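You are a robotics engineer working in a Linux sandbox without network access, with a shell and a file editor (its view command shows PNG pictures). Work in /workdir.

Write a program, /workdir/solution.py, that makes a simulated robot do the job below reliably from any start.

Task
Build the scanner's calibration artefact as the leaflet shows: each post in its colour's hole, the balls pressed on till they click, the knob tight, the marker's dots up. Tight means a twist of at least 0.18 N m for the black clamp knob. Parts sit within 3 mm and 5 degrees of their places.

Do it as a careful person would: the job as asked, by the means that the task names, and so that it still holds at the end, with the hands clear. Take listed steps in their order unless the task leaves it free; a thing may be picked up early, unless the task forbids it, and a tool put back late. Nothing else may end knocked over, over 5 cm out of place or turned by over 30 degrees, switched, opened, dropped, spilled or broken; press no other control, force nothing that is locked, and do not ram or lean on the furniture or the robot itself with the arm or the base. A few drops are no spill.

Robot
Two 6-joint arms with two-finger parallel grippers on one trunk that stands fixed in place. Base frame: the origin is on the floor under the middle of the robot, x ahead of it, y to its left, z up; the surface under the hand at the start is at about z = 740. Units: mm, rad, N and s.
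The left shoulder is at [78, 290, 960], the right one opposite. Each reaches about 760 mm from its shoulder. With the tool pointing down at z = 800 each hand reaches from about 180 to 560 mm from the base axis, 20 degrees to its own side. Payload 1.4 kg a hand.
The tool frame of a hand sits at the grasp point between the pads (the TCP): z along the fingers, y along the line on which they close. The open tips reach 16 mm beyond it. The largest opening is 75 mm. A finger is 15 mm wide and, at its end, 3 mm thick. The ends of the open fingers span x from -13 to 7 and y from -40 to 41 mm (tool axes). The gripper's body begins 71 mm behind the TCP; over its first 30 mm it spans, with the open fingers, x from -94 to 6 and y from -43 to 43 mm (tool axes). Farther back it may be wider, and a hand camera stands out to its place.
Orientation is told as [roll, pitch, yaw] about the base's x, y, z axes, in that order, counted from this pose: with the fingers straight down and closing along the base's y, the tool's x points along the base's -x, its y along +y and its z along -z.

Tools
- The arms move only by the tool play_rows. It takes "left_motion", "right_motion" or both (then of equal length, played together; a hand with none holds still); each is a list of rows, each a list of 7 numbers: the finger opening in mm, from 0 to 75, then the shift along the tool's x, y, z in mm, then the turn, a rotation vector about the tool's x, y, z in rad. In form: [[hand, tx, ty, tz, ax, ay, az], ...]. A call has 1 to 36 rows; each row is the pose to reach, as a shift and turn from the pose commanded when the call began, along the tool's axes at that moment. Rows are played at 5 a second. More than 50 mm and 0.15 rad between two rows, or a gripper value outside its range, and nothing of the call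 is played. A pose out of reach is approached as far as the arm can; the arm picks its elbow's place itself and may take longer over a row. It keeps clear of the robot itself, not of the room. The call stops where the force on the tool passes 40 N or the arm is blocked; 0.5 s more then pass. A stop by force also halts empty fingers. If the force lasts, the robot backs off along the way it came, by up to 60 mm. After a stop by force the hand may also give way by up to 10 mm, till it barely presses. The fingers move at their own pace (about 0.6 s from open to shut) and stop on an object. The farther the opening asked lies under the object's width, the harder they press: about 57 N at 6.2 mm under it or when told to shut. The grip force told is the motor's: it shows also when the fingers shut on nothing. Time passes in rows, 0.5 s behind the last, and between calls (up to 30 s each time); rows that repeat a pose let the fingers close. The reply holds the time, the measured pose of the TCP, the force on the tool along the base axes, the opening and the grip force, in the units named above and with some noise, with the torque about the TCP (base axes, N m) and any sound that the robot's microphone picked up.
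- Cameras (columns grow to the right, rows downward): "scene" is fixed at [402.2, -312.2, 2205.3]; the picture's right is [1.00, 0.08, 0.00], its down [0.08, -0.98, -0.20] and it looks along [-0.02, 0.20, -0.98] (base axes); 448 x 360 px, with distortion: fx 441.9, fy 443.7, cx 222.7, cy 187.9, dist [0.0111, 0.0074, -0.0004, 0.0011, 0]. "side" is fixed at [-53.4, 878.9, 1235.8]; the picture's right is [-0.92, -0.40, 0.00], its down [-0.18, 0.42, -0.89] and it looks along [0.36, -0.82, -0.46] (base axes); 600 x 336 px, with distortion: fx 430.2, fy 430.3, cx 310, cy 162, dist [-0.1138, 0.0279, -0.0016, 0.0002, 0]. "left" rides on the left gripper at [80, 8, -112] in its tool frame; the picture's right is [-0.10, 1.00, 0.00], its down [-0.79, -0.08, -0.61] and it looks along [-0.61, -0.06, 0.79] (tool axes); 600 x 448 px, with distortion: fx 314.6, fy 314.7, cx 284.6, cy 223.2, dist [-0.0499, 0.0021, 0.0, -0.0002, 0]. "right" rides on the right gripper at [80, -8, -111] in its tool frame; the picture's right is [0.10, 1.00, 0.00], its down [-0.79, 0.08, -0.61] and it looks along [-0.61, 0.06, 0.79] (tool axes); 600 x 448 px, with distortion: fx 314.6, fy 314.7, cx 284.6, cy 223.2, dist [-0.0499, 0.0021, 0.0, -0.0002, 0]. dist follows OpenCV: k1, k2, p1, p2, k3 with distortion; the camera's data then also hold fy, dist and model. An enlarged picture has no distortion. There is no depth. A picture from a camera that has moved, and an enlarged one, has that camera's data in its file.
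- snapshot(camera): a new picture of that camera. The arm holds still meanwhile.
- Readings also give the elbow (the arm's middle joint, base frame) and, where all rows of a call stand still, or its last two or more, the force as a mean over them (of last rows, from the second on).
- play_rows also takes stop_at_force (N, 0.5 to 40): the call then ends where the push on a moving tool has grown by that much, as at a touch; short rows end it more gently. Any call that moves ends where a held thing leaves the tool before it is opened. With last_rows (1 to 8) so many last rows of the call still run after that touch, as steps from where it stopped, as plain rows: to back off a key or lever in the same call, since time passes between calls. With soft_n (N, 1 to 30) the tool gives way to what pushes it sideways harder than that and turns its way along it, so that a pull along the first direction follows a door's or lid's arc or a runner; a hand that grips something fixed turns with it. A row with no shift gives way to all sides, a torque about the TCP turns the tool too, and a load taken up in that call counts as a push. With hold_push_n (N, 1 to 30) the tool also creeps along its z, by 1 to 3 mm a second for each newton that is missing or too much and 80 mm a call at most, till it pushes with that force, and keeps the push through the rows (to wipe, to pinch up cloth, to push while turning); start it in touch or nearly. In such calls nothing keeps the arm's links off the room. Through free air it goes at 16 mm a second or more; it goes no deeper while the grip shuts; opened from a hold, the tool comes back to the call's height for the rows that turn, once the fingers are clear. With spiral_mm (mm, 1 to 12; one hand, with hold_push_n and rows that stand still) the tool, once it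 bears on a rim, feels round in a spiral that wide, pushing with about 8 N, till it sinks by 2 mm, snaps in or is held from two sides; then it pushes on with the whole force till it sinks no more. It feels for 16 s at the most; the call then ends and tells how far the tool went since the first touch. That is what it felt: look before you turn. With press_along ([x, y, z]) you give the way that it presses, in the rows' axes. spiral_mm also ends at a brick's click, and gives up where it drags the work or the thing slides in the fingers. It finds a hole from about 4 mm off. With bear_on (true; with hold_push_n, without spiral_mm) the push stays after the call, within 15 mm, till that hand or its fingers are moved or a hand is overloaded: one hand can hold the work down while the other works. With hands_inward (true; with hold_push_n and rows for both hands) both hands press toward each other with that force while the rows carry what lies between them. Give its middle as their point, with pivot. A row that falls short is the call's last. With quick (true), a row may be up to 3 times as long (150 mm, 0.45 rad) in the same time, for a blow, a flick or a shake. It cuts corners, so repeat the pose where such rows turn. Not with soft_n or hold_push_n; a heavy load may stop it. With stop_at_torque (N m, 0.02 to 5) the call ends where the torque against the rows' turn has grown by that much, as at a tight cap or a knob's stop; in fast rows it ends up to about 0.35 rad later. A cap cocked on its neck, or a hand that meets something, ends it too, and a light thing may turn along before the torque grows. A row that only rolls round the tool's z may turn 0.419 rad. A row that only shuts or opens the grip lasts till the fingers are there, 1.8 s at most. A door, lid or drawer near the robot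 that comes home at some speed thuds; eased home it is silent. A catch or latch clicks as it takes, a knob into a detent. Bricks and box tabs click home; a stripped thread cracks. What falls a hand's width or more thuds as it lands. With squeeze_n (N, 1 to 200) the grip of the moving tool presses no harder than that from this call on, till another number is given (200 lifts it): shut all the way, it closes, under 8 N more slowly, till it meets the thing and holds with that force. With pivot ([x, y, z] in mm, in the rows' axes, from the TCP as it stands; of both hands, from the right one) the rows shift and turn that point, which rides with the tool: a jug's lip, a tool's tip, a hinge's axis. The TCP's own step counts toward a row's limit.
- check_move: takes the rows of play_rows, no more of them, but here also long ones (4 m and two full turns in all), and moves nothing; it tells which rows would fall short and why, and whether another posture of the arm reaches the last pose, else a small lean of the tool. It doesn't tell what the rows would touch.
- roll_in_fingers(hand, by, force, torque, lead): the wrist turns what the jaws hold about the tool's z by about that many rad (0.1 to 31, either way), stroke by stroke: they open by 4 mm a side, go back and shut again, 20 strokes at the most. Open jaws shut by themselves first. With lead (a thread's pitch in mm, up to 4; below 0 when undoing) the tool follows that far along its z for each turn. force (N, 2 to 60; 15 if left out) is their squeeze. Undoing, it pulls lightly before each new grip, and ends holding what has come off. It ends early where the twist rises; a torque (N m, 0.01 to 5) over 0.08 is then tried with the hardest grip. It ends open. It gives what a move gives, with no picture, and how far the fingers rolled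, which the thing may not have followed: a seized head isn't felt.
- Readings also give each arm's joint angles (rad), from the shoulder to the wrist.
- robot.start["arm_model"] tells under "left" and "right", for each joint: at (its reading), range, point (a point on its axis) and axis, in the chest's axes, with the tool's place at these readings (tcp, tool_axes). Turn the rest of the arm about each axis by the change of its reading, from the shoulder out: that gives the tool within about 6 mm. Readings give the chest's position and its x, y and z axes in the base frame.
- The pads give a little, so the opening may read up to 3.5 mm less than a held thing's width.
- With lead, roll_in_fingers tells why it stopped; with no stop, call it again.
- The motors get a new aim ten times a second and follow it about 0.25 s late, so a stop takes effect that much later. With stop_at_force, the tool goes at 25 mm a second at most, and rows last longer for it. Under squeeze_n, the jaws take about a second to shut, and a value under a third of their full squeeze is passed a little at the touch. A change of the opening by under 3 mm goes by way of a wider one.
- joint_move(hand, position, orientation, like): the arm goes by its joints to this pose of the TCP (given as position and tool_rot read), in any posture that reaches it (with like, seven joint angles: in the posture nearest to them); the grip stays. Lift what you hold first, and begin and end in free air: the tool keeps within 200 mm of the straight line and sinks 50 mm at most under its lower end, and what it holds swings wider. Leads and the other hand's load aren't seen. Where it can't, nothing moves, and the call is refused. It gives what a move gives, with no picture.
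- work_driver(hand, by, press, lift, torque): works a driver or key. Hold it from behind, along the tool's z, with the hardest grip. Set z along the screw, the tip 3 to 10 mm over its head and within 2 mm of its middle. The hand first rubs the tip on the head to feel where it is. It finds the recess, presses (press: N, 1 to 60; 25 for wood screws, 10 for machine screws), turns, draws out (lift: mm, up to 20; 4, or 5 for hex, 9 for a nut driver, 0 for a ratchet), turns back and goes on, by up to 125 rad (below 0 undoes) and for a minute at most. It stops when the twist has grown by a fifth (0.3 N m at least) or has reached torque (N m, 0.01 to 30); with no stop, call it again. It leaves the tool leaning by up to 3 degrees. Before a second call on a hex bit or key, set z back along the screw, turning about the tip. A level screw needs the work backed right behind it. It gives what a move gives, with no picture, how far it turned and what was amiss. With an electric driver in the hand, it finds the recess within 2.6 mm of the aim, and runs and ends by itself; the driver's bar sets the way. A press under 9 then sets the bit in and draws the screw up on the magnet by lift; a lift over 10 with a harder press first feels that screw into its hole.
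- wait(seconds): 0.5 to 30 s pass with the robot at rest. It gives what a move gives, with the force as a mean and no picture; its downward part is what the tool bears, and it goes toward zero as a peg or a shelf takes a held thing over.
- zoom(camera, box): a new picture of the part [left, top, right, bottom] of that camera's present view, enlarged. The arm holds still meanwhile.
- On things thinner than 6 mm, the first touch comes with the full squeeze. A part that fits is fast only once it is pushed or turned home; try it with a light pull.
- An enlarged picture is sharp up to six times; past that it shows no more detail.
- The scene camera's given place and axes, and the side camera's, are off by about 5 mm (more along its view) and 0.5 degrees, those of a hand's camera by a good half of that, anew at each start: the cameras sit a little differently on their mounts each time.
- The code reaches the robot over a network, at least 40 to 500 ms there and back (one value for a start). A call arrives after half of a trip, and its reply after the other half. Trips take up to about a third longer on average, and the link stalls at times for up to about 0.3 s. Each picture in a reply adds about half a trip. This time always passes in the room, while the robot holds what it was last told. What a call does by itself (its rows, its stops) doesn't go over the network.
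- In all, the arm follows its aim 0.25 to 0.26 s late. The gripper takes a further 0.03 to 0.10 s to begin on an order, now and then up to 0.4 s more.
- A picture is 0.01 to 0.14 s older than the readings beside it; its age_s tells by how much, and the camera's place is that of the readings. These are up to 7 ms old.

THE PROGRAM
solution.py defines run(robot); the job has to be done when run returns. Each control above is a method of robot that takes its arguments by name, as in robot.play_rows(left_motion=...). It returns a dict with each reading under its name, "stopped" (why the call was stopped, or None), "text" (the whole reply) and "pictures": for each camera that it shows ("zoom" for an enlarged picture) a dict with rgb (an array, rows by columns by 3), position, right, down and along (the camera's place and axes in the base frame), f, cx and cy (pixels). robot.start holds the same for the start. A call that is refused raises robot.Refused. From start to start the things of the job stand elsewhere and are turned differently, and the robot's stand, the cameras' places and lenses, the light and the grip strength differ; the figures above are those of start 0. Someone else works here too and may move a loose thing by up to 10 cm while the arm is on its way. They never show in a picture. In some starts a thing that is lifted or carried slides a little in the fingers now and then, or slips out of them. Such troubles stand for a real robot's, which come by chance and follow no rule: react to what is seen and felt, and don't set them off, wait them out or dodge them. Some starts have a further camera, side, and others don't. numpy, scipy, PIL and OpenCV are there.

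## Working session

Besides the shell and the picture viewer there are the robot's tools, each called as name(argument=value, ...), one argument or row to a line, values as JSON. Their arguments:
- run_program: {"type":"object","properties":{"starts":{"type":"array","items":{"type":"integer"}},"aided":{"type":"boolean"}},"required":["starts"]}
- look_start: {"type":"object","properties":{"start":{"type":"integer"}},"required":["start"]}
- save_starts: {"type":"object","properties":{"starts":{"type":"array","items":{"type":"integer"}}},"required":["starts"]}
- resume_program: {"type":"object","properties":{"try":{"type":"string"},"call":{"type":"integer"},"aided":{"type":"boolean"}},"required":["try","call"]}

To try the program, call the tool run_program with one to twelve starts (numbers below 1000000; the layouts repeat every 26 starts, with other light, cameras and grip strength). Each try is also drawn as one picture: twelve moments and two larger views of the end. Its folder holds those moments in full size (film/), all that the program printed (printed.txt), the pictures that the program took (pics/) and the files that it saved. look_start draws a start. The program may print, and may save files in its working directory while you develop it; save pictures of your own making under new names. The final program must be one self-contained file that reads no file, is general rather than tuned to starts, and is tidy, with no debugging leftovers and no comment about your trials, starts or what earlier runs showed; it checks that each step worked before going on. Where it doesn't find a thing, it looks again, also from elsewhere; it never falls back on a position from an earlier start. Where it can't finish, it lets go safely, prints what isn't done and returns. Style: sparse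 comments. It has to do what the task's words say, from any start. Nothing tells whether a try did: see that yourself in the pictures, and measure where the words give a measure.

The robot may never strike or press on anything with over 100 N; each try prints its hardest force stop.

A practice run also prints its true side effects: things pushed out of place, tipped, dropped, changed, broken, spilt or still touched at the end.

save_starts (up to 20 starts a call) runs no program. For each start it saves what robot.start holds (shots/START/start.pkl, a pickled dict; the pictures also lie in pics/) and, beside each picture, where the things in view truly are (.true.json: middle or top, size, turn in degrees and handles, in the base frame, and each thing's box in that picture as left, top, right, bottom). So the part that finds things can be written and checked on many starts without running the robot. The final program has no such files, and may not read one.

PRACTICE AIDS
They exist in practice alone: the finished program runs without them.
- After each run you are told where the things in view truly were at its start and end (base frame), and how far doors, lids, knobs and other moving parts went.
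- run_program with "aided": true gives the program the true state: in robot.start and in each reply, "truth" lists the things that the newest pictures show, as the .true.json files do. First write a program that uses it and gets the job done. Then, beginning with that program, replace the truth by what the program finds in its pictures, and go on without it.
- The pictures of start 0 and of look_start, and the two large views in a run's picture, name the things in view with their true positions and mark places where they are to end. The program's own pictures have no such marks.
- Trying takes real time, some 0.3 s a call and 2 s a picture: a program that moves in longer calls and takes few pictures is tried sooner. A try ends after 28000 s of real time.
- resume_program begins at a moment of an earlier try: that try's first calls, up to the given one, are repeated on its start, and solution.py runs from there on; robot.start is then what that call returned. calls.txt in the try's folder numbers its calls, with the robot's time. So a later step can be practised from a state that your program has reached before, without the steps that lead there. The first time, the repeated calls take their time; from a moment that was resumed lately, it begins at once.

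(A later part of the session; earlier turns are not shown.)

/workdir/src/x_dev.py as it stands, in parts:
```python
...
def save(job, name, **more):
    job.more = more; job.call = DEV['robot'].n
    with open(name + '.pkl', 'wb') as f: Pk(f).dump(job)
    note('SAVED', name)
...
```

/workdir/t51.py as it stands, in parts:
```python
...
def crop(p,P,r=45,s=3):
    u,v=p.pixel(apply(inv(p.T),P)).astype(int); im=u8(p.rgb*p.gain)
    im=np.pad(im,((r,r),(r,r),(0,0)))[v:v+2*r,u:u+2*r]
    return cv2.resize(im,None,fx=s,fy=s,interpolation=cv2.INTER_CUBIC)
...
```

run_program(
  starts=[866037,143894,360846,574030,723905,280028,507958,658225,562491,824422,617958,821277],
  aided=false,
)

```text
start 866037: the program ran to its end; ended at 1780 s after 847 calls; force stops 0; side effects: none; picture: runs/038_start866037/film.png
truly, at the start (base frame, mm): artefact base middle [425.0, -23.0, 775.0], turned -90.0 degrees; long post middle [441.0, 277.0, 796.0], turned -88.0 degrees; medium post middle [438.0, 352.0, 785.0], turned -88.0 degrees; short post middle [186.0, 206.0, 766.0], turned 76.0 degrees; medium post middle [444.0, 202.0, 785.0], turned -88.0 degrees; short post middle [590.0, 349.0, 766.0], turned 77.0 degrees; large step block middle [525.0, 273.0, 751.0], turned 20.0 degrees; medium step block middle [215.0, 74.0, 746.0], turned 151.0 degrees; small step block middle [288.0, -484.0, 746.0], turned 149.0 degrees; dot marker block middle [217.0, -104.0, 751.0], turned 169.0 degrees; reference ball middle [388.0, -250.0, 766.0], turned 174.0 degrees; reference ball middle [561.0, -432.0, 758.0], turned 8.0 degrees; reference ball middle [317.0, -242.0, 766.0], turned 73.0 degrees; reference ball middle [369.0, -166.0, 755.0], turned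 -44.0 degrees; reference ball middle [270.0, -18.0, 758.0], turned 175.0 degrees; black clamp knob middle [415.0, 459.0, 752.0], turned 38.0 degrees
truly, at the end (base frame, mm): artefact base middle [425.0, -23.0, 775.0], turned -90.0 degrees; long post middle [477.0, 69.0, 797.0], turned -116.0 degrees; medium post middle [373.0, 69.0, 786.0], turned -133.0 degrees; short post middle [373.0, -11.0, 775.0], turned 76.0 degrees; medium post middle [477.0, -1.0, 786.0], turned -104.0 degrees; short post middle [425.0, 34.0, 775.0], turned 46.0 degrees; large step block middle [466.0, -85.0, 768.0], turned -90.0 degrees; medium step block middle [465.0, -85.0, 780.0], turned -90.0 degrees; small step block middle [465.0, -85.0, 792.0], turned -90.0 degrees; dot marker block middle [385.0, -85.0, 773.0], turned -180.0 degrees; reference ball middle [477.0, -1.0, 832.0], turned -157.0 degrees; reference ball middle [425.0, 34.0, 810.0], turned 68.0 degrees; reference ball middle [373.0, -11.0, 810.0], turned 103.0 degrees; reference ball middle [478.0, 69.0, 854.0], turned 25.0 degrees; reference ball middle [373.0, 69.0, 832.0], turned 160.0 degrees; black clamp knob middle [465.0, -73.0, 810.0], turned -93.0 degrees
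The artefact is built.

start 143894: the program ran to its end; ended at 2048 s after 845 calls; force stops 0; side effects: none; picture: runs/038_start143894/film.png
truly, at the start (base frame, mm): artefact base middle [420.0, -122.0, 775.0], turned -17.0 degrees; long post middle [482.0, 205.0, 796.0], turned -90.0 degrees; medium post middle [482.0, 280.0, 785.0], turned -90.0 degrees; short post middle [517.0, 205.0, 774.0], turned 5.0 degrees; medium post middle [482.0, 130.0, 785.0], turned -90.0 degrees; short post middle [322.0, 51.0, 766.0], turned 0.0 degrees; large step block middle [239.0, 255.0, 751.0], turned -79.0 degrees; medium step block middle [348.0, 273.0, 754.0], turned -98.0 degrees; small step block middle [598.0, -327.0, 746.0], turned -148.0 degrees; dot marker block middle [379.0, -272.0, 757.0], turned 15.0 degrees; reference ball middle [299.0, -585.0, 758.0], turned 73.0 degrees; reference ball middle [657.0, -529.0, 758.0], turned -160.0 degrees; reference ball middle [481.0, -367.0, 766.0], turned -169.0 degrees; reference ball middle [262.0, -199.0, 755.0], turned 20.0 degrees; reference ball middle [240.0, -471.0, 758.0], turned -106.0 degrees; black clamp knob middle [556.0, 56.0, 752.0], turned 90.0 degrees
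truly, at the end (base frame, mm): artefact base middle [420.0, -121.0, 775.0], turned -17.0 degrees; long post middle [347.0, -45.0, 797.0], turned -121.0 degrees; medium post middle [317.0, -145.0, 786.0], turned -138.0 degrees; short post middle [394.0, -168.0, 775.0], turned 48.0 degrees; medium post middle [414.0, -66.0, 786.0], turned -107.0 degrees; short post middle [365.0, -105.0, 775.0], turned -15.0 degrees; large step block middle [490.0, -101.0, 768.0], turned 164.0 degrees; medium step block middle [491.0, -100.0, 780.0], turned 164.0 degrees; small step block middle [491.0, -101.0, 792.0], turned 163.0 degrees; dot marker block middle [468.0, -177.0, 773.0], turned 73.0 degrees; reference ball middle [365.0, -105.0, 810.0], turned 147.0 degrees; reference ball middle [317.0, -145.0, 832.0], turned -104.0 degrees; reference ball middle [394.0, -168.0, 810.0], turned -126.0 degrees; reference ball middle [346.0, -45.0, 854.0], turned 173.0 degrees; reference ball middle [414.0, -66.0, 832.0], turned -3.0 degrees; black clamp knob middle [479.0, -97.0, 810.0], turned 43.0 degrees
The artefact is built.

start 360846: the program ran to its end; ended at 2290 s after 897 calls; force stops 0; side effects: none; picture: runs/038_start360846/film.png
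truly, at the start (base frame, mm): artefact base middle [337.0, 50.0, 775.0], turned 180.0 degrees; long post middle [478.0, 304.0, 796.0], turned -88.0 degrees; medium post middle [475.0, 379.0, 785.0], turned -88.0 degrees; short post middle [577.0, 303.0, 766.0], turned -41.0 degrees; medium post middle [481.0, 229.0, 785.0], turned -88.0 degrees; short post middle [514.0, 479.0, 748.0], turned -180.0 degrees; large step block middle [306.0, 451.0, 751.0], turned 31.0 degrees; medium step block middle [560.0, 210.0, 751.0], turned 176.0 degrees; small step block middle [344.0, -87.0, 746.0], turned -83.0 degrees; dot marker block middle [323.0, -191.0, 758.0], turned 4.0 degrees; reference ball middle [268.0, -115.0, 758.0], turned -146.0 degrees; reference ball middle [228.0, -305.0, 758.0], turned -159.0 degrees; reference ball middle [464.0, -388.0, 766.0], turned -70.0 degrees; reference ball middle [301.0, -290.0, 766.0], turned 61.0 degrees; reference ball middle [577.0, -53.0, 758.0], turned 144.0 degrees; black clamp knob middle [518.0, 304.0, 760.0], turned 13.0 degrees
truly, at the end (base frame, mm): artefact base middle [337.0, 50.0, 775.0], turned 180.0 degrees; long post middle [429.0, -2.0, 797.0], turned -131.0 degrees; medium post middle [359.0, -2.0, 786.0], turned -147.0 degrees; short post middle [394.0, 50.0, 775.0], turned -71.0 degrees; medium post middle [429.0, 102.0, 786.0], turned -103.0 degrees; short post middle [349.0, 102.0, 775.0], turned 80.0 degrees; large step block middle [275.0, 10.0, 768.0], turned -1.0 degrees; medium step block middle [275.0, 10.0, 780.0], turned 180.0 degrees; small step block middle [275.0, 10.0, 792.0], turned 180.0 degrees; dot marker block middle [275.0, 90.0, 773.0], turned 90.0 degrees; reference ball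 middle [349.0, 102.0, 810.0], turned -100.0 degrees; reference ball middle [429.0, -2.0, 854.0], turned 157.0 degrees; reference ball middle [395.0, 50.0, 810.0], turned -9.0 degrees; reference ball middle [429.0, 102.0, 832.0], turned 61.0 degrees; reference ball middle [359.0, -2.0, 832.0], turned 159.0 degrees; black clamp knob middle [287.0, 10.0, 810.0], turned -72.0 degrees
The artefact is built.

start 574030: the program ran to its end; ended at 1902 s after 964 calls; force stops 0; side effects: none; picture: runs/038_start574030/film.png
truly, at the start (base frame, mm): artefact base middle [464.0, 17.0, 775.0], turned -1.0 degrees; long post middle [482.0, 305.0, 796.0], turned -90.0 degrees; medium post middle [482.0, 380.0, 785.0], turned -90.0 degrees; short post middle [588.0, 198.0, 766.0], turned 112.0 degrees; medium post middle [482.0, 230.0, 785.0], turned -90.0 degrees; short post middle [453.0, 242.0, 774.0], turned 92.0 degrees; large step block middle [314.0, 250.0, 754.0], turned -164.0 degrees; medium step block middle [237.0, 377.0, 750.0], turned -84.0 degrees; small step block middle [287.0, -109.0, 746.0], turned -140.0 degrees; dot marker block middle [295.0, -374.0, 759.0], turned -100.0 degrees; reference ball middle [597.0, -202.0, 758.0], turned 138.0 degrees; reference ball middle [573.0, -134.0, 758.0], turned -105.0 degrees; reference ball middle [576.0, -275.0, 758.0], turned -6.0 degrees; reference ball middle [463.0, -99.0, 754.0], turned -26.0 degrees; reference ball middle [402.0, -332.0, 766.0], turned -38.0 degrees; black clamp knob middle [569.0, 305.0, 752.0], turned -32.0 degrees
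truly, at the end (base frame, mm): artefact base middle [464.0, 17.0, 775.0], turned -1.0 degrees; long post middle [373.0, 71.0, 797.0], turned -121.0 degrees; medium post middle [442.0, 69.0, 786.0], turned -136.0 degrees; short post middle [451.0, -35.0, 775.0], turned 81.0 degrees; medium post middle [371.0, -33.0, 786.0], turned -139.0 degrees; short post middle [406.0, 17.0, 775.0], turned 75.0 degrees; large step block middle [527.0, 55.0, 768.0], turned 179.0 degrees; medium step block middle [527.0, 56.0, 780.0], turned -1.0 degrees; small step block middle [527.0, 56.0, 792.0], turned -1.0 degrees; dot marker block middle [525.0, -25.0, 773.0], turned 179.0 degrees; reference ball middle [442.0, 69.0, 832.0], turned 168.0 degrees; reference ball middle [371.0, -34.0, 832.0], turned -76.0 degrees; reference ball middle [451.0, -35.0, 810.0], turned 39.0 degrees; reference ball middle [373.0, 71.0, 854.0], turned 86.0 degrees; reference ball middle [407.0, 17.0, 810.0], turned 6.0 degrees; black clamp knob middle [514.0, 56.0, 810.0], turned -131.0 degrees
The artefact is built.

start 723905: the program ran to its end; ended at 1730 s after 830 calls; force stops 0; side effects: none; picture: runs/038_start723905/film.png
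truly, at the start (base frame, mm): artefact base middle [461.0, 25.0, 775.0], turned -76.0 degrees; long post middle [484.0, 307.0, 796.0], turned -89.0 degrees; medium post middle [482.0, 382.0, 785.0], turned -89.0 degrees; short post middle [426.0, 410.0, 774.0], turned 119.0 degrees; medium post middle [486.0, 232.0, 785.0], turned -89.0 degrees; short post middle [469.0, 340.0, 774.0], turned -112.0 degrees; large step block middle [556.0, 444.0, 751.0], turned 165.0 degrees; medium step block middle [324.0, 399.0, 754.0], turned -19.0 degrees; small step block middle [338.0, -349.0, 754.0], turned -61.0 degrees; dot marker block middle [269.0, -58.0, 751.0], turned -16.0 degrees; reference ball middle [294.0, -129.0, 758.0], turned 73.0 degrees; reference ball middle [447.0, -418.0, 766.0], turned -151.0 degrees; reference ball middle [417.0, -148.0, 758.0], turned -127.0 degrees; reference ball middle [604.0, -190.0, 758.0], turned -30.0 degrees; reference ball middle [534.0, -393.0, 766.0], turned 124.0 degrees; black clamp knob middle [399.0, 354.0, 760.0], turned 130.0 degrees
truly, at the end (base frame, mm): artefact base middle [461.0, 25.0, 775.0], turned -76.0 degrees; long post middle [489.0, 127.0, 797.0], turned -105.0 degrees; medium post middle [506.0, 60.0, 786.0], turned -135.0 degrees; short post middle [447.0, 81.0, 775.0], turned 73.0 degrees; medium post middle [388.0, 102.0, 786.0], turned -106.0 degrees; short post middle [408.0, 24.0, 775.0], turned -156.0 degrees; large step block middle [515.0, -25.0, 768.0], turned 104.0 degrees; medium step block middle [515.0, -25.0, 780.0], turned -76.0 degrees; small step block middle [515.0, -25.0, 792.0], turned -73.0 degrees; dot marker block middle [438.0, -45.0, 773.0], turned -76.0 degrees;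 reference ball middle [447.0, 81.0, 810.0], turned 103.0 degrees; reference ball middle [408.0, 24.0, 810.0], turned -91.0 degrees; reference ball middle [506.0, 59.0, 832.0], turned -113.0 degrees; reference ball middle [489.0, 127.0, 854.0], turned -1.0 degrees; reference ball middle [388.0, 102.0, 832.0], turned -176.0 degrees; black clamp knob middle [512.0, -13.0, 810.0], turned 21.0 degrees
The artefact is built.

start 280028: the program ran to its end; ended at 1623 s after 776 calls; force stops 0; side effects: none; picture: runs/038_start280028/film.png
truly, at the start (base frame, mm): artefact base middle [313.0, 44.0, 775.0], turned -4.0 degrees; long post middle [456.0, 320.0, 796.0], turned -87.0 degrees; medium post middle [453.0, 395.0, 785.0], turned -87.0 degrees; short post middle [382.0, 166.0, 766.0], turned -46.0 degrees; medium post middle [460.0, 245.0, 785.0], turned -87.0 degrees; short post middle [220.0, 165.0, 766.0], turned -177.0 degrees; large step block middle [236.0, 373.0, 754.0], turned -169.0 degrees; medium step block middle [350.0, 489.0, 746.0], turned 171.0 degrees; small step block middle [302.0, -102.0, 746.0], turned 4.0 degrees; dot marker block middle [508.0, -216.0, 756.0], turned 160.0 degrees; reference ball middle [206.0, -150.0, 758.0], turned -147.0 degrees; reference ball middle [536.0, -281.0, 758.0], turned -55.0 degrees; reference ball middle [258.0, -475.0, 758.0], turned -178.0 degrees; reference ball middle [340.0, -307.0, 766.0], turned -103.0 degrees; reference ball middle [211.0, -263.0, 766.0], turned -39.0 degrees; black clamp knob middle [542.0, 47.0, 752.0], turned 89.0 degrees
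truly, at the end (base frame, mm): artefact base middle [313.0, 44.0, 775.0], turned -4.0 degrees; long post middle [224.0, 101.0, 797.0], turned -121.0 degrees; medium post middle [294.0, 97.0, 786.0], turned -135.0 degrees; short post middle [256.0, 47.0, 775.0], turned -95.0 degrees; medium post middle [218.0, -2.0, 786.0], turned -104.0 degrees; short post middle [297.0, -8.0, 775.0], turned 136.0 degrees; large step block middle [378.0, 80.0, 768.0], turned 176.0 degrees; medium step block middle [378.0, 79.0, 780.0], turned 176.0 degrees; small step block middle [377.0, 79.0, 792.0], turned -4.0 degrees; dot marker block middle [372.0, 0.0, 773.0], turned -93.0 degrees; reference ball middle [224.0, 102.0, 854.0], turned 150.0 degrees; reference ball middle [298.0, -8.0, 810.0], turned 1.0 degrees; reference ball middle [294.0, 96.0, 832.0], turned -60.0 degrees; reference ball middle [256.0, 47.0, 810.0], turned -31.0 degrees; reference ball middle [218.0, -2.0, 832.0], turned 31.0 degrees; black clamp knob middle [365.0, 80.0, 810.0], turned 40.0 degrees
The artefact is built.

start 507958: the program ran to its end; ended at 1685 s after 802 calls; force stops 0; side effects: none; picture: runs/038_start507958/film.png
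truly, at the start (base frame, mm): artefact base middle [435.0, 52.0, 775.0], turned -88.0 degrees; long post middle [483.0, 343.0, 796.0], turned -89.0 degrees; medium post middle [482.0, 418.0, 785.0], turned -89.0 degrees; short post middle [534.0, 418.0, 774.0], turned -134.0 degrees; medium post middle [484.0, 268.0, 785.0], turned -89.0 degrees; short post middle [590.0, 238.0, 766.0], turned 132.0 degrees; large step block middle [272.0, 141.0, 746.0], turned 8.0 degrees; medium step block middle [248.0, -19.0, 746.0], turned 51.0 degrees; small step block middle [670.0, -285.0, 746.0], turned -93.0 degrees; dot marker block middle [428.0, -114.0, 756.0], turned 68.0 degrees; reference ball middle [369.0, -394.0, 758.0], turned 153.0 degrees; reference ball middle [570.0, -427.0, 758.0], turned 39.0 degrees; reference ball middle [270.0, -97.0, 758.0], turned 179.0 degrees; reference ball middle [577.0, -17.0, 758.0], turned -93.0 degrees; reference ball middle [272.0, -196.0, 766.0], turned 155.0 degrees; black clamp knob middle [308.0, 327.0, 760.0], turned -12.0 degrees
truly, at the end (base frame, mm): artefact base middle [435.0, 52.0, 775.0], turned -88.0 degrees; long post middle [484.0, 146.0, 797.0], turned -103.0 degrees; medium post middle [486.0, 76.0, 786.0], turned -133.0 degrees; short post middle [433.0, 109.0, 775.0], turned -176.0 degrees; medium post middle [380.0, 142.0, 786.0], turned -117.0 degrees; short post middle [383.0, 62.0, 775.0], turned 104.0 degrees; large step block middle [477.0, -9.0, 768.0], turned -88.0 degrees; medium step block middle [478.0, -8.0, 780.0], turned 92.0 degrees; small step block middle [478.0, -9.0, 792.0], turned -86.0 degrees; dot marker block middle [397.0, -11.0, 773.0], turned 2.0 degrees; reference ball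 middle [483.0, 146.0, 854.0], turned -143.0 degrees; reference ball middle [383.0, 62.0, 810.0], turned 101.0 degrees; reference ball middle [433.0, 109.0, 810.0], turned -148.0 degrees; reference ball middle [381.0, 142.0, 832.0], turned -61.0 degrees; reference ball middle [486.0, 76.0, 832.0], turned -173.0 degrees; black clamp knob middle [477.0, 4.0, 810.0], turned -92.0 degrees
The artefact is built.

start 658225: the program ran to its end; ended at 2106 s after 1005 calls; force stops 0; side effects: none; picture: runs/038_start658225/film.png
truly, at the start (base frame, mm): artefact base middle [551.0, 61.0, 775.0], turned -97.0 degrees; long post middle [552.0, 340.0, 796.0], turned -92.0 degrees; medium post middle [554.0, 415.0, 785.0], turned -92.0 degrees; short post middle [479.0, 246.0, 774.0], turned 71.0 degrees; medium post middle [549.0, 265.0, 785.0], turned -92.0 degrees; short post middle [444.0, 229.0, 774.0], turned -144.0 degrees; large step block middle [350.0, 238.0, 754.0], turned 79.0 degrees; medium step block middle [470.0, 550.0, 746.0], turned -11.0 degrees; small step block middle [372.0, -85.0, 746.0], turned -40.0 degrees; dot marker block middle [547.0, -431.0, 751.0], turned 36.0 degrees; reference ball middle [566.0, -226.0, 766.0], turned -147.0 degrees; reference ball middle [368.0, -220.0, 766.0], turned -80.0 degrees; reference ball middle [661.0, -357.0, 758.0], turned 163.0 degrees; reference ball middle [494.0, -100.0, 758.0], turned 97.0 degrees; reference ball middle [314.0, -466.0, 754.0], turned -27.0 degrees; black clamp knob middle [299.0, 36.0, 752.0], turned 19.0 degrees
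truly, at the end (base frame, mm): artefact base middle [551.0, 61.0, 775.0], turned -97.0 degrees; long post middle [614.0, 146.0, 797.0], turned -113.0 degrees; medium post middle [510.0, 158.0, 786.0], turned -113.0 degrees; short post middle [558.0, 118.0, 775.0], turned 49.0 degrees; medium post middle [605.0, 77.0, 786.0], turned -115.0 degrees; short post middle [501.0, 79.0, 775.0], turned -167.0 degrees; large step block middle [584.0, -6.0, 768.0], turned 83.0 degrees; medium step block middle [583.0, -6.0, 780.0], turned -97.0 degrees; small step block middle [583.0, -6.0, 792.0], turned 86.0 degrees; dot marker block middle [504.0, 4.0, 773.0], turned 173.0 degrees; reference ball middle [501.0, 78.0, 810.0], turned -109.0 degrees; reference ball middle [558.0, 118.0, 810.0], turned -58.0 degrees; reference ball middle [510.0, 158.0, 832.0], turned -158.0 degrees; reference ball middle [605.0, 77.0, 832.0], turned 134.0 degrees; reference ball middle [614.0, 146.0, 854.0], turned -57.0 degrees; black clamp knob middle [585.0, 7.0, 810.0], turned 18.0 degrees
The artefact is built.

start 562491: the program ran to its end; ended at 7291 s after 3686 calls; force stops 0; side effects: none; picture: runs/038_start562491/film.png
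truly, at the start (base frame, mm): artefact base middle [319.0, 81.0, 775.0], turned 179.0 degrees; long post middle [452.0, 420.0, 796.0], turned -86.0 degrees; medium post middle [446.0, 495.0, 785.0], turned -86.0 degrees; short post middle [218.0, 216.0, 766.0], turned -117.0 degrees; medium post middle [458.0, 346.0, 785.0], turned -86.0 degrees; short post middle [270.0, 220.0, 766.0], turned 178.0 degrees; large step block middle [220.0, 455.0, 753.0], turned -127.0 degrees; medium step block middle [471.0, 221.0, 746.0], turned -104.0 degrees; small step block middle [434.0, -73.0, 752.0], turned -94.0 degrees; dot marker block middle [262.0, -371.0, 751.0], turned 4.0 degrees; reference ball middle [214.0, -34.0, 758.0], turned 88.0 degrees; reference ball middle [552.0, -65.0, 758.0], turned 81.0 degrees; reference ball middle [327.0, -175.0, 766.0], turned -43.0 degrees; reference ball middle [529.0, -163.0, 758.0], turned -70.0 degrees; reference ball middle [376.0, -297.0, 766.0], turned -58.0 degrees; black clamp knob middle [376.0, 299.0, 760.0], turned 24.0 degrees
truly, at the end (base frame, mm): artefact base middle [319.0, 81.0, 775.0], turned 179.0 degrees; long post middle [410.0, 27.0, 797.0], turned -134.0 degrees; medium post middle [340.0, 29.0, 786.0], turned -163.0 degrees; short post middle [333.0, 131.0, 779.0], turned -103.0 degrees; medium post middle [412.0, 131.0, 786.0], turned -118.0 degrees; short post middle [376.0, 79.0, 775.0], turned -153.0 degrees; large step block middle [257.0, 42.0, 768.0], turned 178.0 degrees; medium step block middle [256.0, 43.0, 780.0], turned 178.0 degrees; small step block middle [256.0, 43.0, 792.0], turned -2.0 degrees; dot marker block middle [258.0, 122.0, 773.0], turned 179.0 degrees; reference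 ball middle [214.0, -34.0, 758.0], turned 88.0 degrees; reference ball middle [552.0, -65.0, 758.0], turned 81.0 degrees; reference ball middle [368.0, 216.0, 758.0], turned -4.0 degrees; reference ball middle [490.0, 6.0, 758.0], turned -44.0 degrees; reference ball middle [376.0, 79.0, 810.0], turned 1.0 degrees; black clamp knob middle [268.0, 42.0, 810.0], turned -67.0 degrees
Stopped: gave up on the ball: the ball is far from its place
Not done: ball, ball, ball, ball

start 824422: the program ran to its end; ended at 2029 s after 944 calls; force stops 0; side effects: none; picture: runs/038_start824422/film.png
truly, at the start (base frame, mm): artefact base middle [507.0, -66.0, 775.0], turned -97.0 degrees; long post middle [532.0, 205.0, 796.0], turned -90.0 degrees; medium post middle [532.0, 280.0, 785.0], turned -90.0 degrees; short post middle [649.0, 6.0, 766.0], turned -24.0 degrees; medium post middle [532.0, 130.0, 785.0], turned -90.0 degrees; short post middle [419.0, 380.0, 748.0], turned -1.0 degrees; large step block middle [340.0, 337.0, 753.0], turned 55.0 degrees; medium step block middle [347.0, 12.0, 746.0], turned 153.0 degrees; small step block middle [553.0, -367.0, 754.0], turned 77.0 degrees; dot marker block middle [314.0, -177.0, 751.0], turned 59.0 degrees; reference ball middle [544.0, -469.0, 766.0], turned 93.0 degrees; reference ball middle [446.0, -487.0, 766.0], turned -106.0 degrees; reference ball middle [594.0, -249.0, 758.0], turned -16.0 degrees; reference ball middle [640.0, -53.0, 758.0], turned 158.0 degrees; reference ball middle [451.0, -321.0, 766.0], turned 62.0 degrees; black clamp knob middle [524.0, 356.0, 752.0], turned 135.0 degrees
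truly, at the end (base frame, mm): artefact base middle [507.0, -66.0, 775.0], turned -97.0 degrees; long post middle [569.0, 19.0, 797.0], turned -99.0 degrees; medium post middle [561.0, -51.0, 786.0], turned -129.0 degrees; short post middle [513.0, -10.0, 775.0], turned -29.0 degrees; medium post middle [466.0, 31.0, 786.0], turned -112.0 degrees; short post middle [456.0, -49.0, 775.0], turned -15.0 degrees; large step block middle [539.0, -133.0, 768.0], turned -96.0 degrees; medium step block middle [539.0, -133.0, 780.0], turned -96.0 degrees; small step block middle [539.0, -133.0, 792.0], turned 83.0 degrees; dot marker block middle [459.0, -123.0, 773.0], turned -7.0 degrees; reference ball middle [466.0, 31.0, 832.0], turned -170.0 degrees; reference ball middle [457.0, -49.0, 810.0], turned -38.0 degrees; reference ball middle [561.0, -51.0, 832.0], turned -23.0 degrees; reference ball middle [569.0, 19.0, 854.0], turned 122.0 degrees; reference ball middle [513.0, -10.0, 810.0], turned 84.0 degrees; black clamp knob middle [541.0, -121.0, 810.0], turned 67.0 degrees
The artefact is built.

start 617958: the program ran to its end; ended at 1976 s after 961 calls; force stops 0; side effects: none; picture: runs/038_start617958/film.png
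truly, at the start (base frame, mm): artefact base middle [534.0, 16.0, 775.0], turned -176.0 degrees; long post middle [532.0, 355.0, 796.0], turned -90.0 degrees; medium post middle [532.0, 430.0, 785.0], turned -90.0 degrees; short post middle [281.0, 435.0, 766.0], turned -22.0 degrees; medium post middle [532.0, 280.0, 785.0], turned -90.0 degrees; short post middle [404.0, 536.0, 766.0], turned -119.0 degrees; large step block middle [419.0, 365.0, 754.0], turned 70.0 degrees; medium step block middle [613.0, 308.0, 751.0], turned -17.0 degrees; small step block middle [368.0, -389.0, 751.0], turned -129.0 degrees; dot marker block middle [324.0, 44.0, 751.0], turned -25.0 degrees; reference ball middle [496.0, -163.0, 766.0], turned 153.0 degrees; reference ball middle [443.0, -317.0, 766.0], turned -169.0 degrees; reference ball middle [643.0, -293.0, 758.0], turned 164.0 degrees; reference ball middle [391.0, -215.0, 766.0], turned 45.0 degrees; reference ball middle [313.0, -230.0, 766.0], turned 75.0 degrees; black clamp knob middle [622.0, 191.0, 752.0], turned 15.0 degrees
truly, at the end (base frame, mm): artefact base middle [534.0, 16.0, 775.0], turned -176.0 degrees; long post middle [630.0, -29.0, 797.0], turned -116.0 degrees; medium post middle [559.0, -34.0, 786.0], turned -132.0 degrees; short post middle [542.0, 69.0, 775.0], turned -105.0 degrees; medium post middle [622.0, 75.0, 786.0], turned -116.0 degrees; short post middle [591.0, 21.0, 775.0], turned -175.0 degrees; large step block middle [475.0, -28.0, 768.0], turned 4.0 degrees; medium step block middle [475.0, -28.0, 780.0], turned 4.0 degrees; small step block middle [475.0, -28.0, 792.0], turned -176.0 degrees; dot marker block middle [469.0, 52.0, 773.0], turned 4.0 degrees; reference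 ball middle [559.0, -34.0, 832.0], turned 173.0 degrees; reference ball middle [622.0, 75.0, 832.0], turned -75.0 degrees; reference ball middle [541.0, 69.0, 810.0], turned -162.0 degrees; reference ball middle [629.0, -28.0, 854.0], turned 112.0 degrees; reference ball middle [591.0, 21.0, 810.0], turned 109.0 degrees; black clamp knob middle [487.0, -27.0, 810.0], turned -56.0 degrees
The artefact is built.

start 821277: the program ran to its end; ended at 2078 s after 931 calls; force stops 0; side effects: none; picture: runs/038_start821277/film.png
truly, at the start (base frame, mm): artefact base middle [455.0, 132.0, 775.0], turned -92.0 degrees; long post middle [489.0, 407.0, 796.0], turned -91.0 degrees; medium post middle [490.0, 482.0, 785.0], turned -91.0 degrees; short post middle [371.0, 431.0, 774.0], turned -15.0 degrees; medium post middle [487.0, 332.0, 785.0], turned -91.0 degrees; short post middle [231.0, 448.0, 766.0], turned 26.0 degrees; large step block middle [575.0, 408.0, 751.0], turned -153.0 degrees; medium step block middle [263.0, 145.0, 746.0], turned 110.0 degrees; small step block middle [274.0, -60.0, 750.0], turned 141.0 degrees; dot marker block middle [328.0, -221.0, 759.0], turned 52.0 degrees; reference ball middle [572.0, -81.0, 758.0], turned -114.0 degrees; reference ball middle [314.0, -138.0, 766.0], turned 139.0 degrees; reference ball middle [389.0, -309.0, 766.0], turned -9.0 degrees; reference ball middle [389.0, -108.0, 766.0], turned -70.0 degrees; reference ball middle [629.0, -219.0, 758.0], turned -144.0 degrees; black clamp knob middle [327.0, 246.0, 752.0], turned 163.0 degrees
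truly, at the end (base frame, mm): artefact base middle [455.0, 132.0, 775.0], turned -92.0 degrees; long post middle [509.0, 223.0, 797.0], turned -122.0 degrees; medium post middle [405.0, 226.0, 786.0], turned -139.0 degrees; short post middle [456.0, 190.0, 775.0], turned -60.0 degrees; medium post middle [507.0, 153.0, 786.0], turned -110.0 degrees; short post middle [403.0, 146.0, 775.0], turned -80.0 degrees; large step block middle [493.0, 70.0, 768.0], turned 88.0 degrees; medium step block middle [493.0, 70.0, 780.0], turned 89.0 degrees; small step block middle [493.0, 69.0, 792.0], turned 89.0 degrees; dot marker block middle [413.0, 71.0, 773.0], turned 89.0 degrees; reference ball middle [507.0, 153.0, 832.0], turned -105.0 degrees; reference ball middle [456.0, 190.0, 810.0], turned -178.0 degrees; reference ball middle [406.0, 226.0, 832.0], turned 34.0 degrees; reference ball middle [403.0, 146.0, 810.0], turned -46.0 degrees; reference ball middle [509.0, 223.0, 854.0], turned -71.0 degrees; black clamp knob middle [493.0, 81.0, 810.0], turned 20.0 degrees
The artefact is built.
```

```bash
cd /workdir; cmp solution.py bak/final_038.py && echo same; ls runs/038_start562491 | head; ls runs/038_start562491/film; cat runs/038_start562491/printed.txt | tail -5; head -c 700 runs/038_start866037/calls.txt; echo; grep -il "snap\|click" runs/038_start*/calls.txt | wc -l
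```

```text
same
calls.txt
film
film.png
pics
printed.txt
solution.py
00_0s.png
01_146s.png
02_367s.png
03_871s.png
04_1266s.png
05_1918s.png
06_2550s.png
07_3304s.png
08_4061s.png
09_4991s.png
10_6135s.png
11_7291s.png
Stopped: gave up on the ball: the ball is far from its place
Not done: ball, ball, ball, ball
1 3.3 s play_rows
2 9.6 s play_rows
3 13.5 s play_rows
4 19.8 s play_rows
5 19.9 s snapshot
6 20.1 s zoom
7 20.3 s zoom
8 20.4 s zoom
9 20.6 s zoom
10 20.8 s zoom
11 20.9 s zoom
12 21.1 s zoom
13 21.3 s zoom
14 21.5 s zoom
15 21.7 s zoom
16 21.8 s zoom
17 22.0 s zoom
18 22.2 s zoom
19 22.3 s zoom
20 22.5 s zoom
21 53.4 s joint_move
22 59.8 s play_rows
23 64.2 s play_rows
24 64.3 s snapshot
25 68.8 s play_rows
26 68.9 s snapshot
27 75.0 s play_rows
28 75.1 s snapshot
29 79.6 s play_rows
30 79.7 s snapshot
31 84.2 s play_rows
32 84.3 s snapshot
33 87.9 s play_rows
34 94.3 s play_rows
35 95.1 s joint_move
36 101.5 s play_rows
37 105.7 s play_rows
38 105.8 s snapshot
39 110.3 s play_rows
40 110.
12
```

View /workdir/runs/038_start562491/film.png

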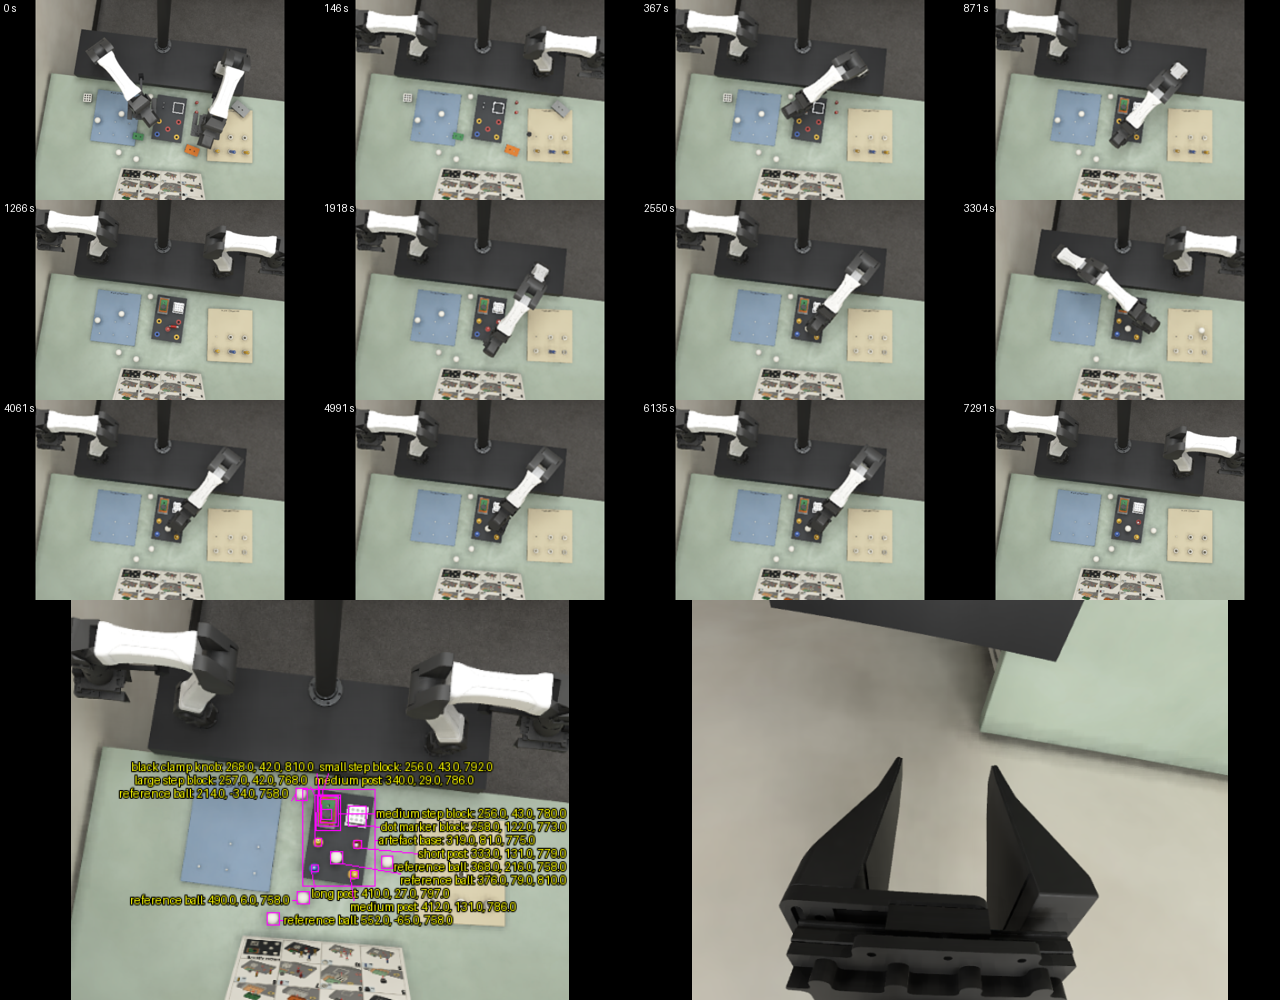

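```bash
cd /workdir; for d in runs/038_start*; do echo "$(basename $d) snaps=$(grep -ci 'snap\b\|click' $d/calls.txt) thud=$(grep -ci 'thud\|crack' $d/calls.txt) slip=$(grep -ci 'slip\|left the\|leaves' $d/calls.txt) lines=$(wc -l < $d/calls.txt) zoomscene=$(ls $d/pics | grep -c 'scene.png')"; done; cat runs/038_start*/calls.txt | cut -d' ' -f4- | sed 's/[0-9.-]\+/N/g' | sort | uniq -c | sort -rn | head -12; python3 - <<'EOF'
from PIL import Image
import glob
fs=[sorted(glob.glob(d+'/film/*.png'))[-1] for d in sorted(glob.glob('/workdir/runs/038_start*'))]
ims=[Image.open(f).convert('RGB') for f in fs]; print(ims[0].size,[f.split('/')[3] for f in fs])
W=Image.new('RGB',(4*400,3*330))
for i,im in enumerate(ims):
    w,h=im.size; W.paste(im.crop((int(w*.2),int(h*.25),int(w*.8),int(h*.87))).resize((400,330),Image.LANCZOS),(i%4*400,i//4*330))
W.save('/workdir/v/end038.png')
EOF
```

```text
038_start143894 snaps=0 thud=0 slip=0 lines=845 zoomscene=3
038_start280028 snaps=0 thud=0 slip=0 lines=776 zoomscene=3
038_start360846 snaps=0 thud=0 slip=0 lines=897 zoomscene=4
038_start507958 snaps=0 thud=0 slip=0 lines=802 zoomscene=2
038_start562491 snaps=0 thud=0 slip=0 lines=3686 zoomscene=4
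038_start574030 snaps=0 thud=0 slip=0 lines=964 zoomscene=2
038_start617958 snaps=0 thud=0 slip=0 lines=961 zoomscene=3
038_start658225 snaps=0 thud=0 slip=0 lines=1005 zoomscene=2
038_start723905 snaps=0 thud=0 slip=0 lines=830 zoomscene=2
038_start821277 snaps=0 thud=0 slip=0 lines=931 zoomscene=4
038_start824422 snaps=0 thud=0 slip=0 lines=944 zoomscene=2
038_start866037 snaps=0 thud=0 slip=0 lines=847 zoomscene=2
   9017 play_rows
   2618 zoom
   1663 snapshot
    190 joint_move
(640, 400) ['038_start143894', '038_start280028', '038_start360846', '038_start507958', '038_start562491', '038_start574030', '038_start617958', '038_start658225', '038_start723905', '038_start821277', '038_start824422', '038_start866037']
```

View /workdir/v/end038.png

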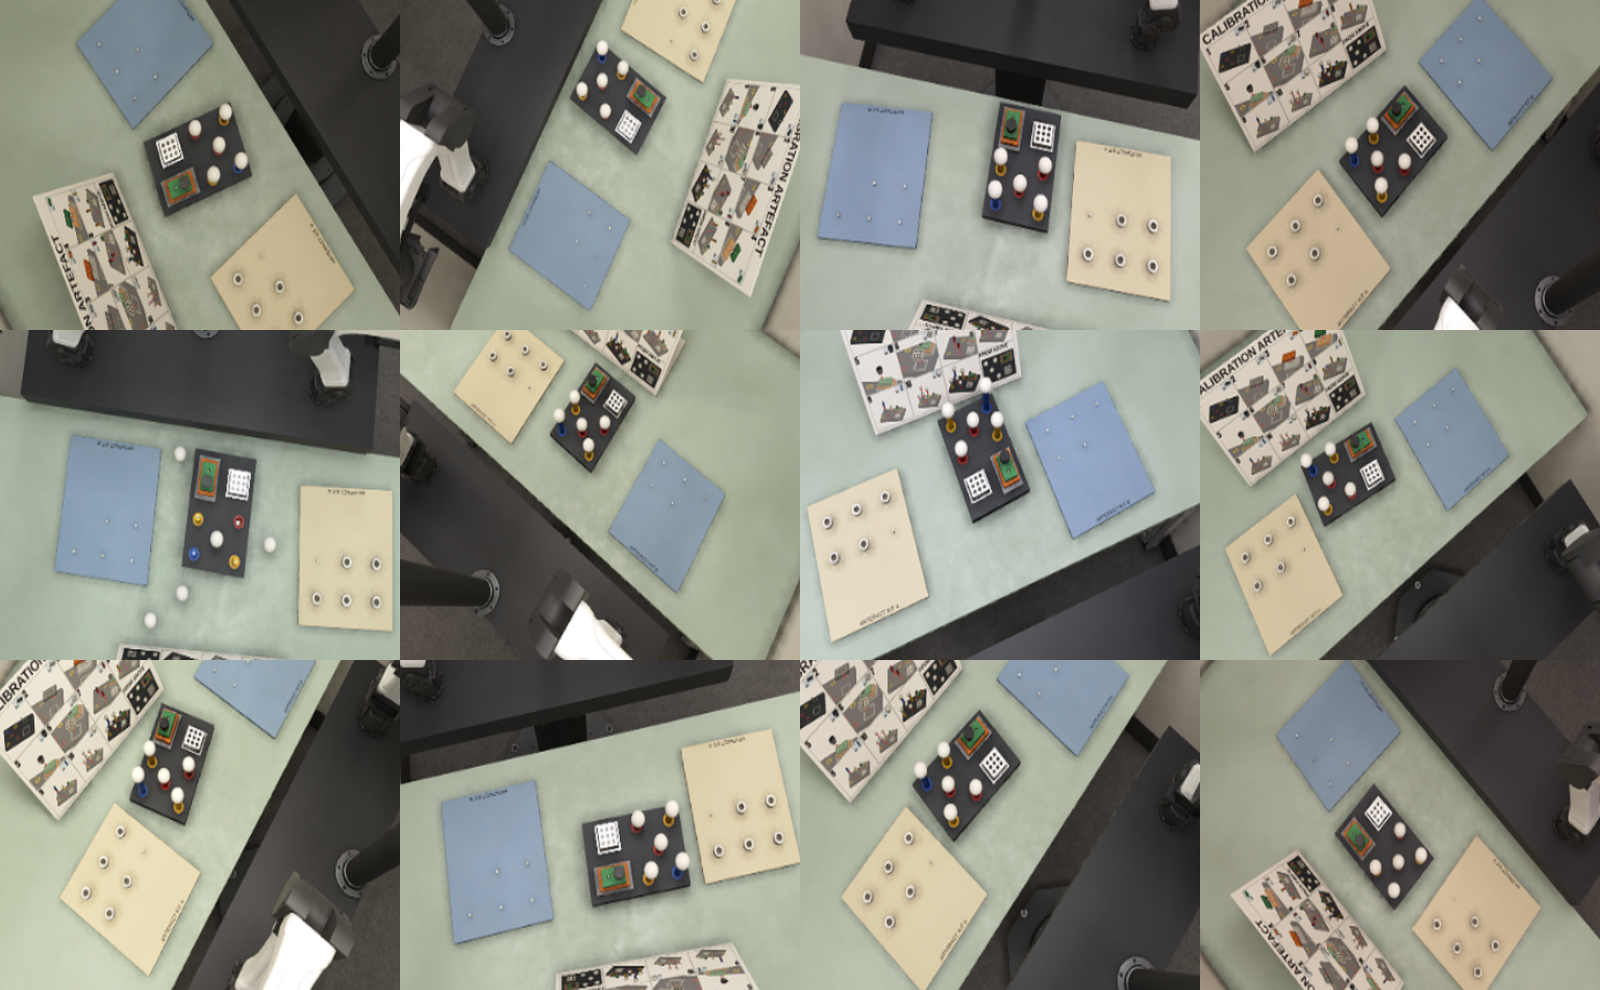

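```bash
cd /workdir; timeout 60 python3 - <<'EOF'
from PIL import Image, ImageDraw
import glob,re,os
num=lambda f:int(os.path.basename(f).split('_')[0])
rows=[]
for s in (143894,280028,360846,617958,821277,562491):
    fs=sorted(glob.glob(f'runs/038_start{s}/pics/*_scene.png'),key=num); print(s,[num(f) for f in fs])
    rows.append([(s,f) for f in fs[1:]])
items=[x for r in rows for x in r]
W=Image.new('RGB',(5*340,3*300))
for i,(s,f) in enumerate(items[:15]):
    im=Image.open(f).convert('RGB'); w,h=im.size; im=im.crop((int(w*.15),int(h*.12),int(w*.85),int(h*.88))).resize((340,300),Image.LANCZOS)
    ImageDraw.Draw(im).text((3,3),f'{s} {num(f)}',fill=(255,255,0)); W.paste(im,(i%5*340,i//5*300))
W.save('v/re038.png')
fs=sorted(glob.glob('runs/038_start562491/pics/*_left.png'),key=num); fs=[fs[int(len(fs)*k)] for k in (.16,.2,.24,.28,.6,.97)]
W=Image.new('RGB',(1800,896))
for i,f in enumerate(fs):
    im=Image.open(f).convert('RGB'); ImageDraw.Draw(im).text((3,3),str(num(f)),fill=(255,255,0)); W.paste(im,(i%3*600,i//3*448))
W.save('v/post038.png')
EOF
```

```text
143894 [0, 7, 104]
280028 [0, 7, 637]
360846 [0, 9, 143, 222]
617958 [0, 7, 797]
821277 [0, 9, 82, 200]
562491 [0, 7, 657, 1073]
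```

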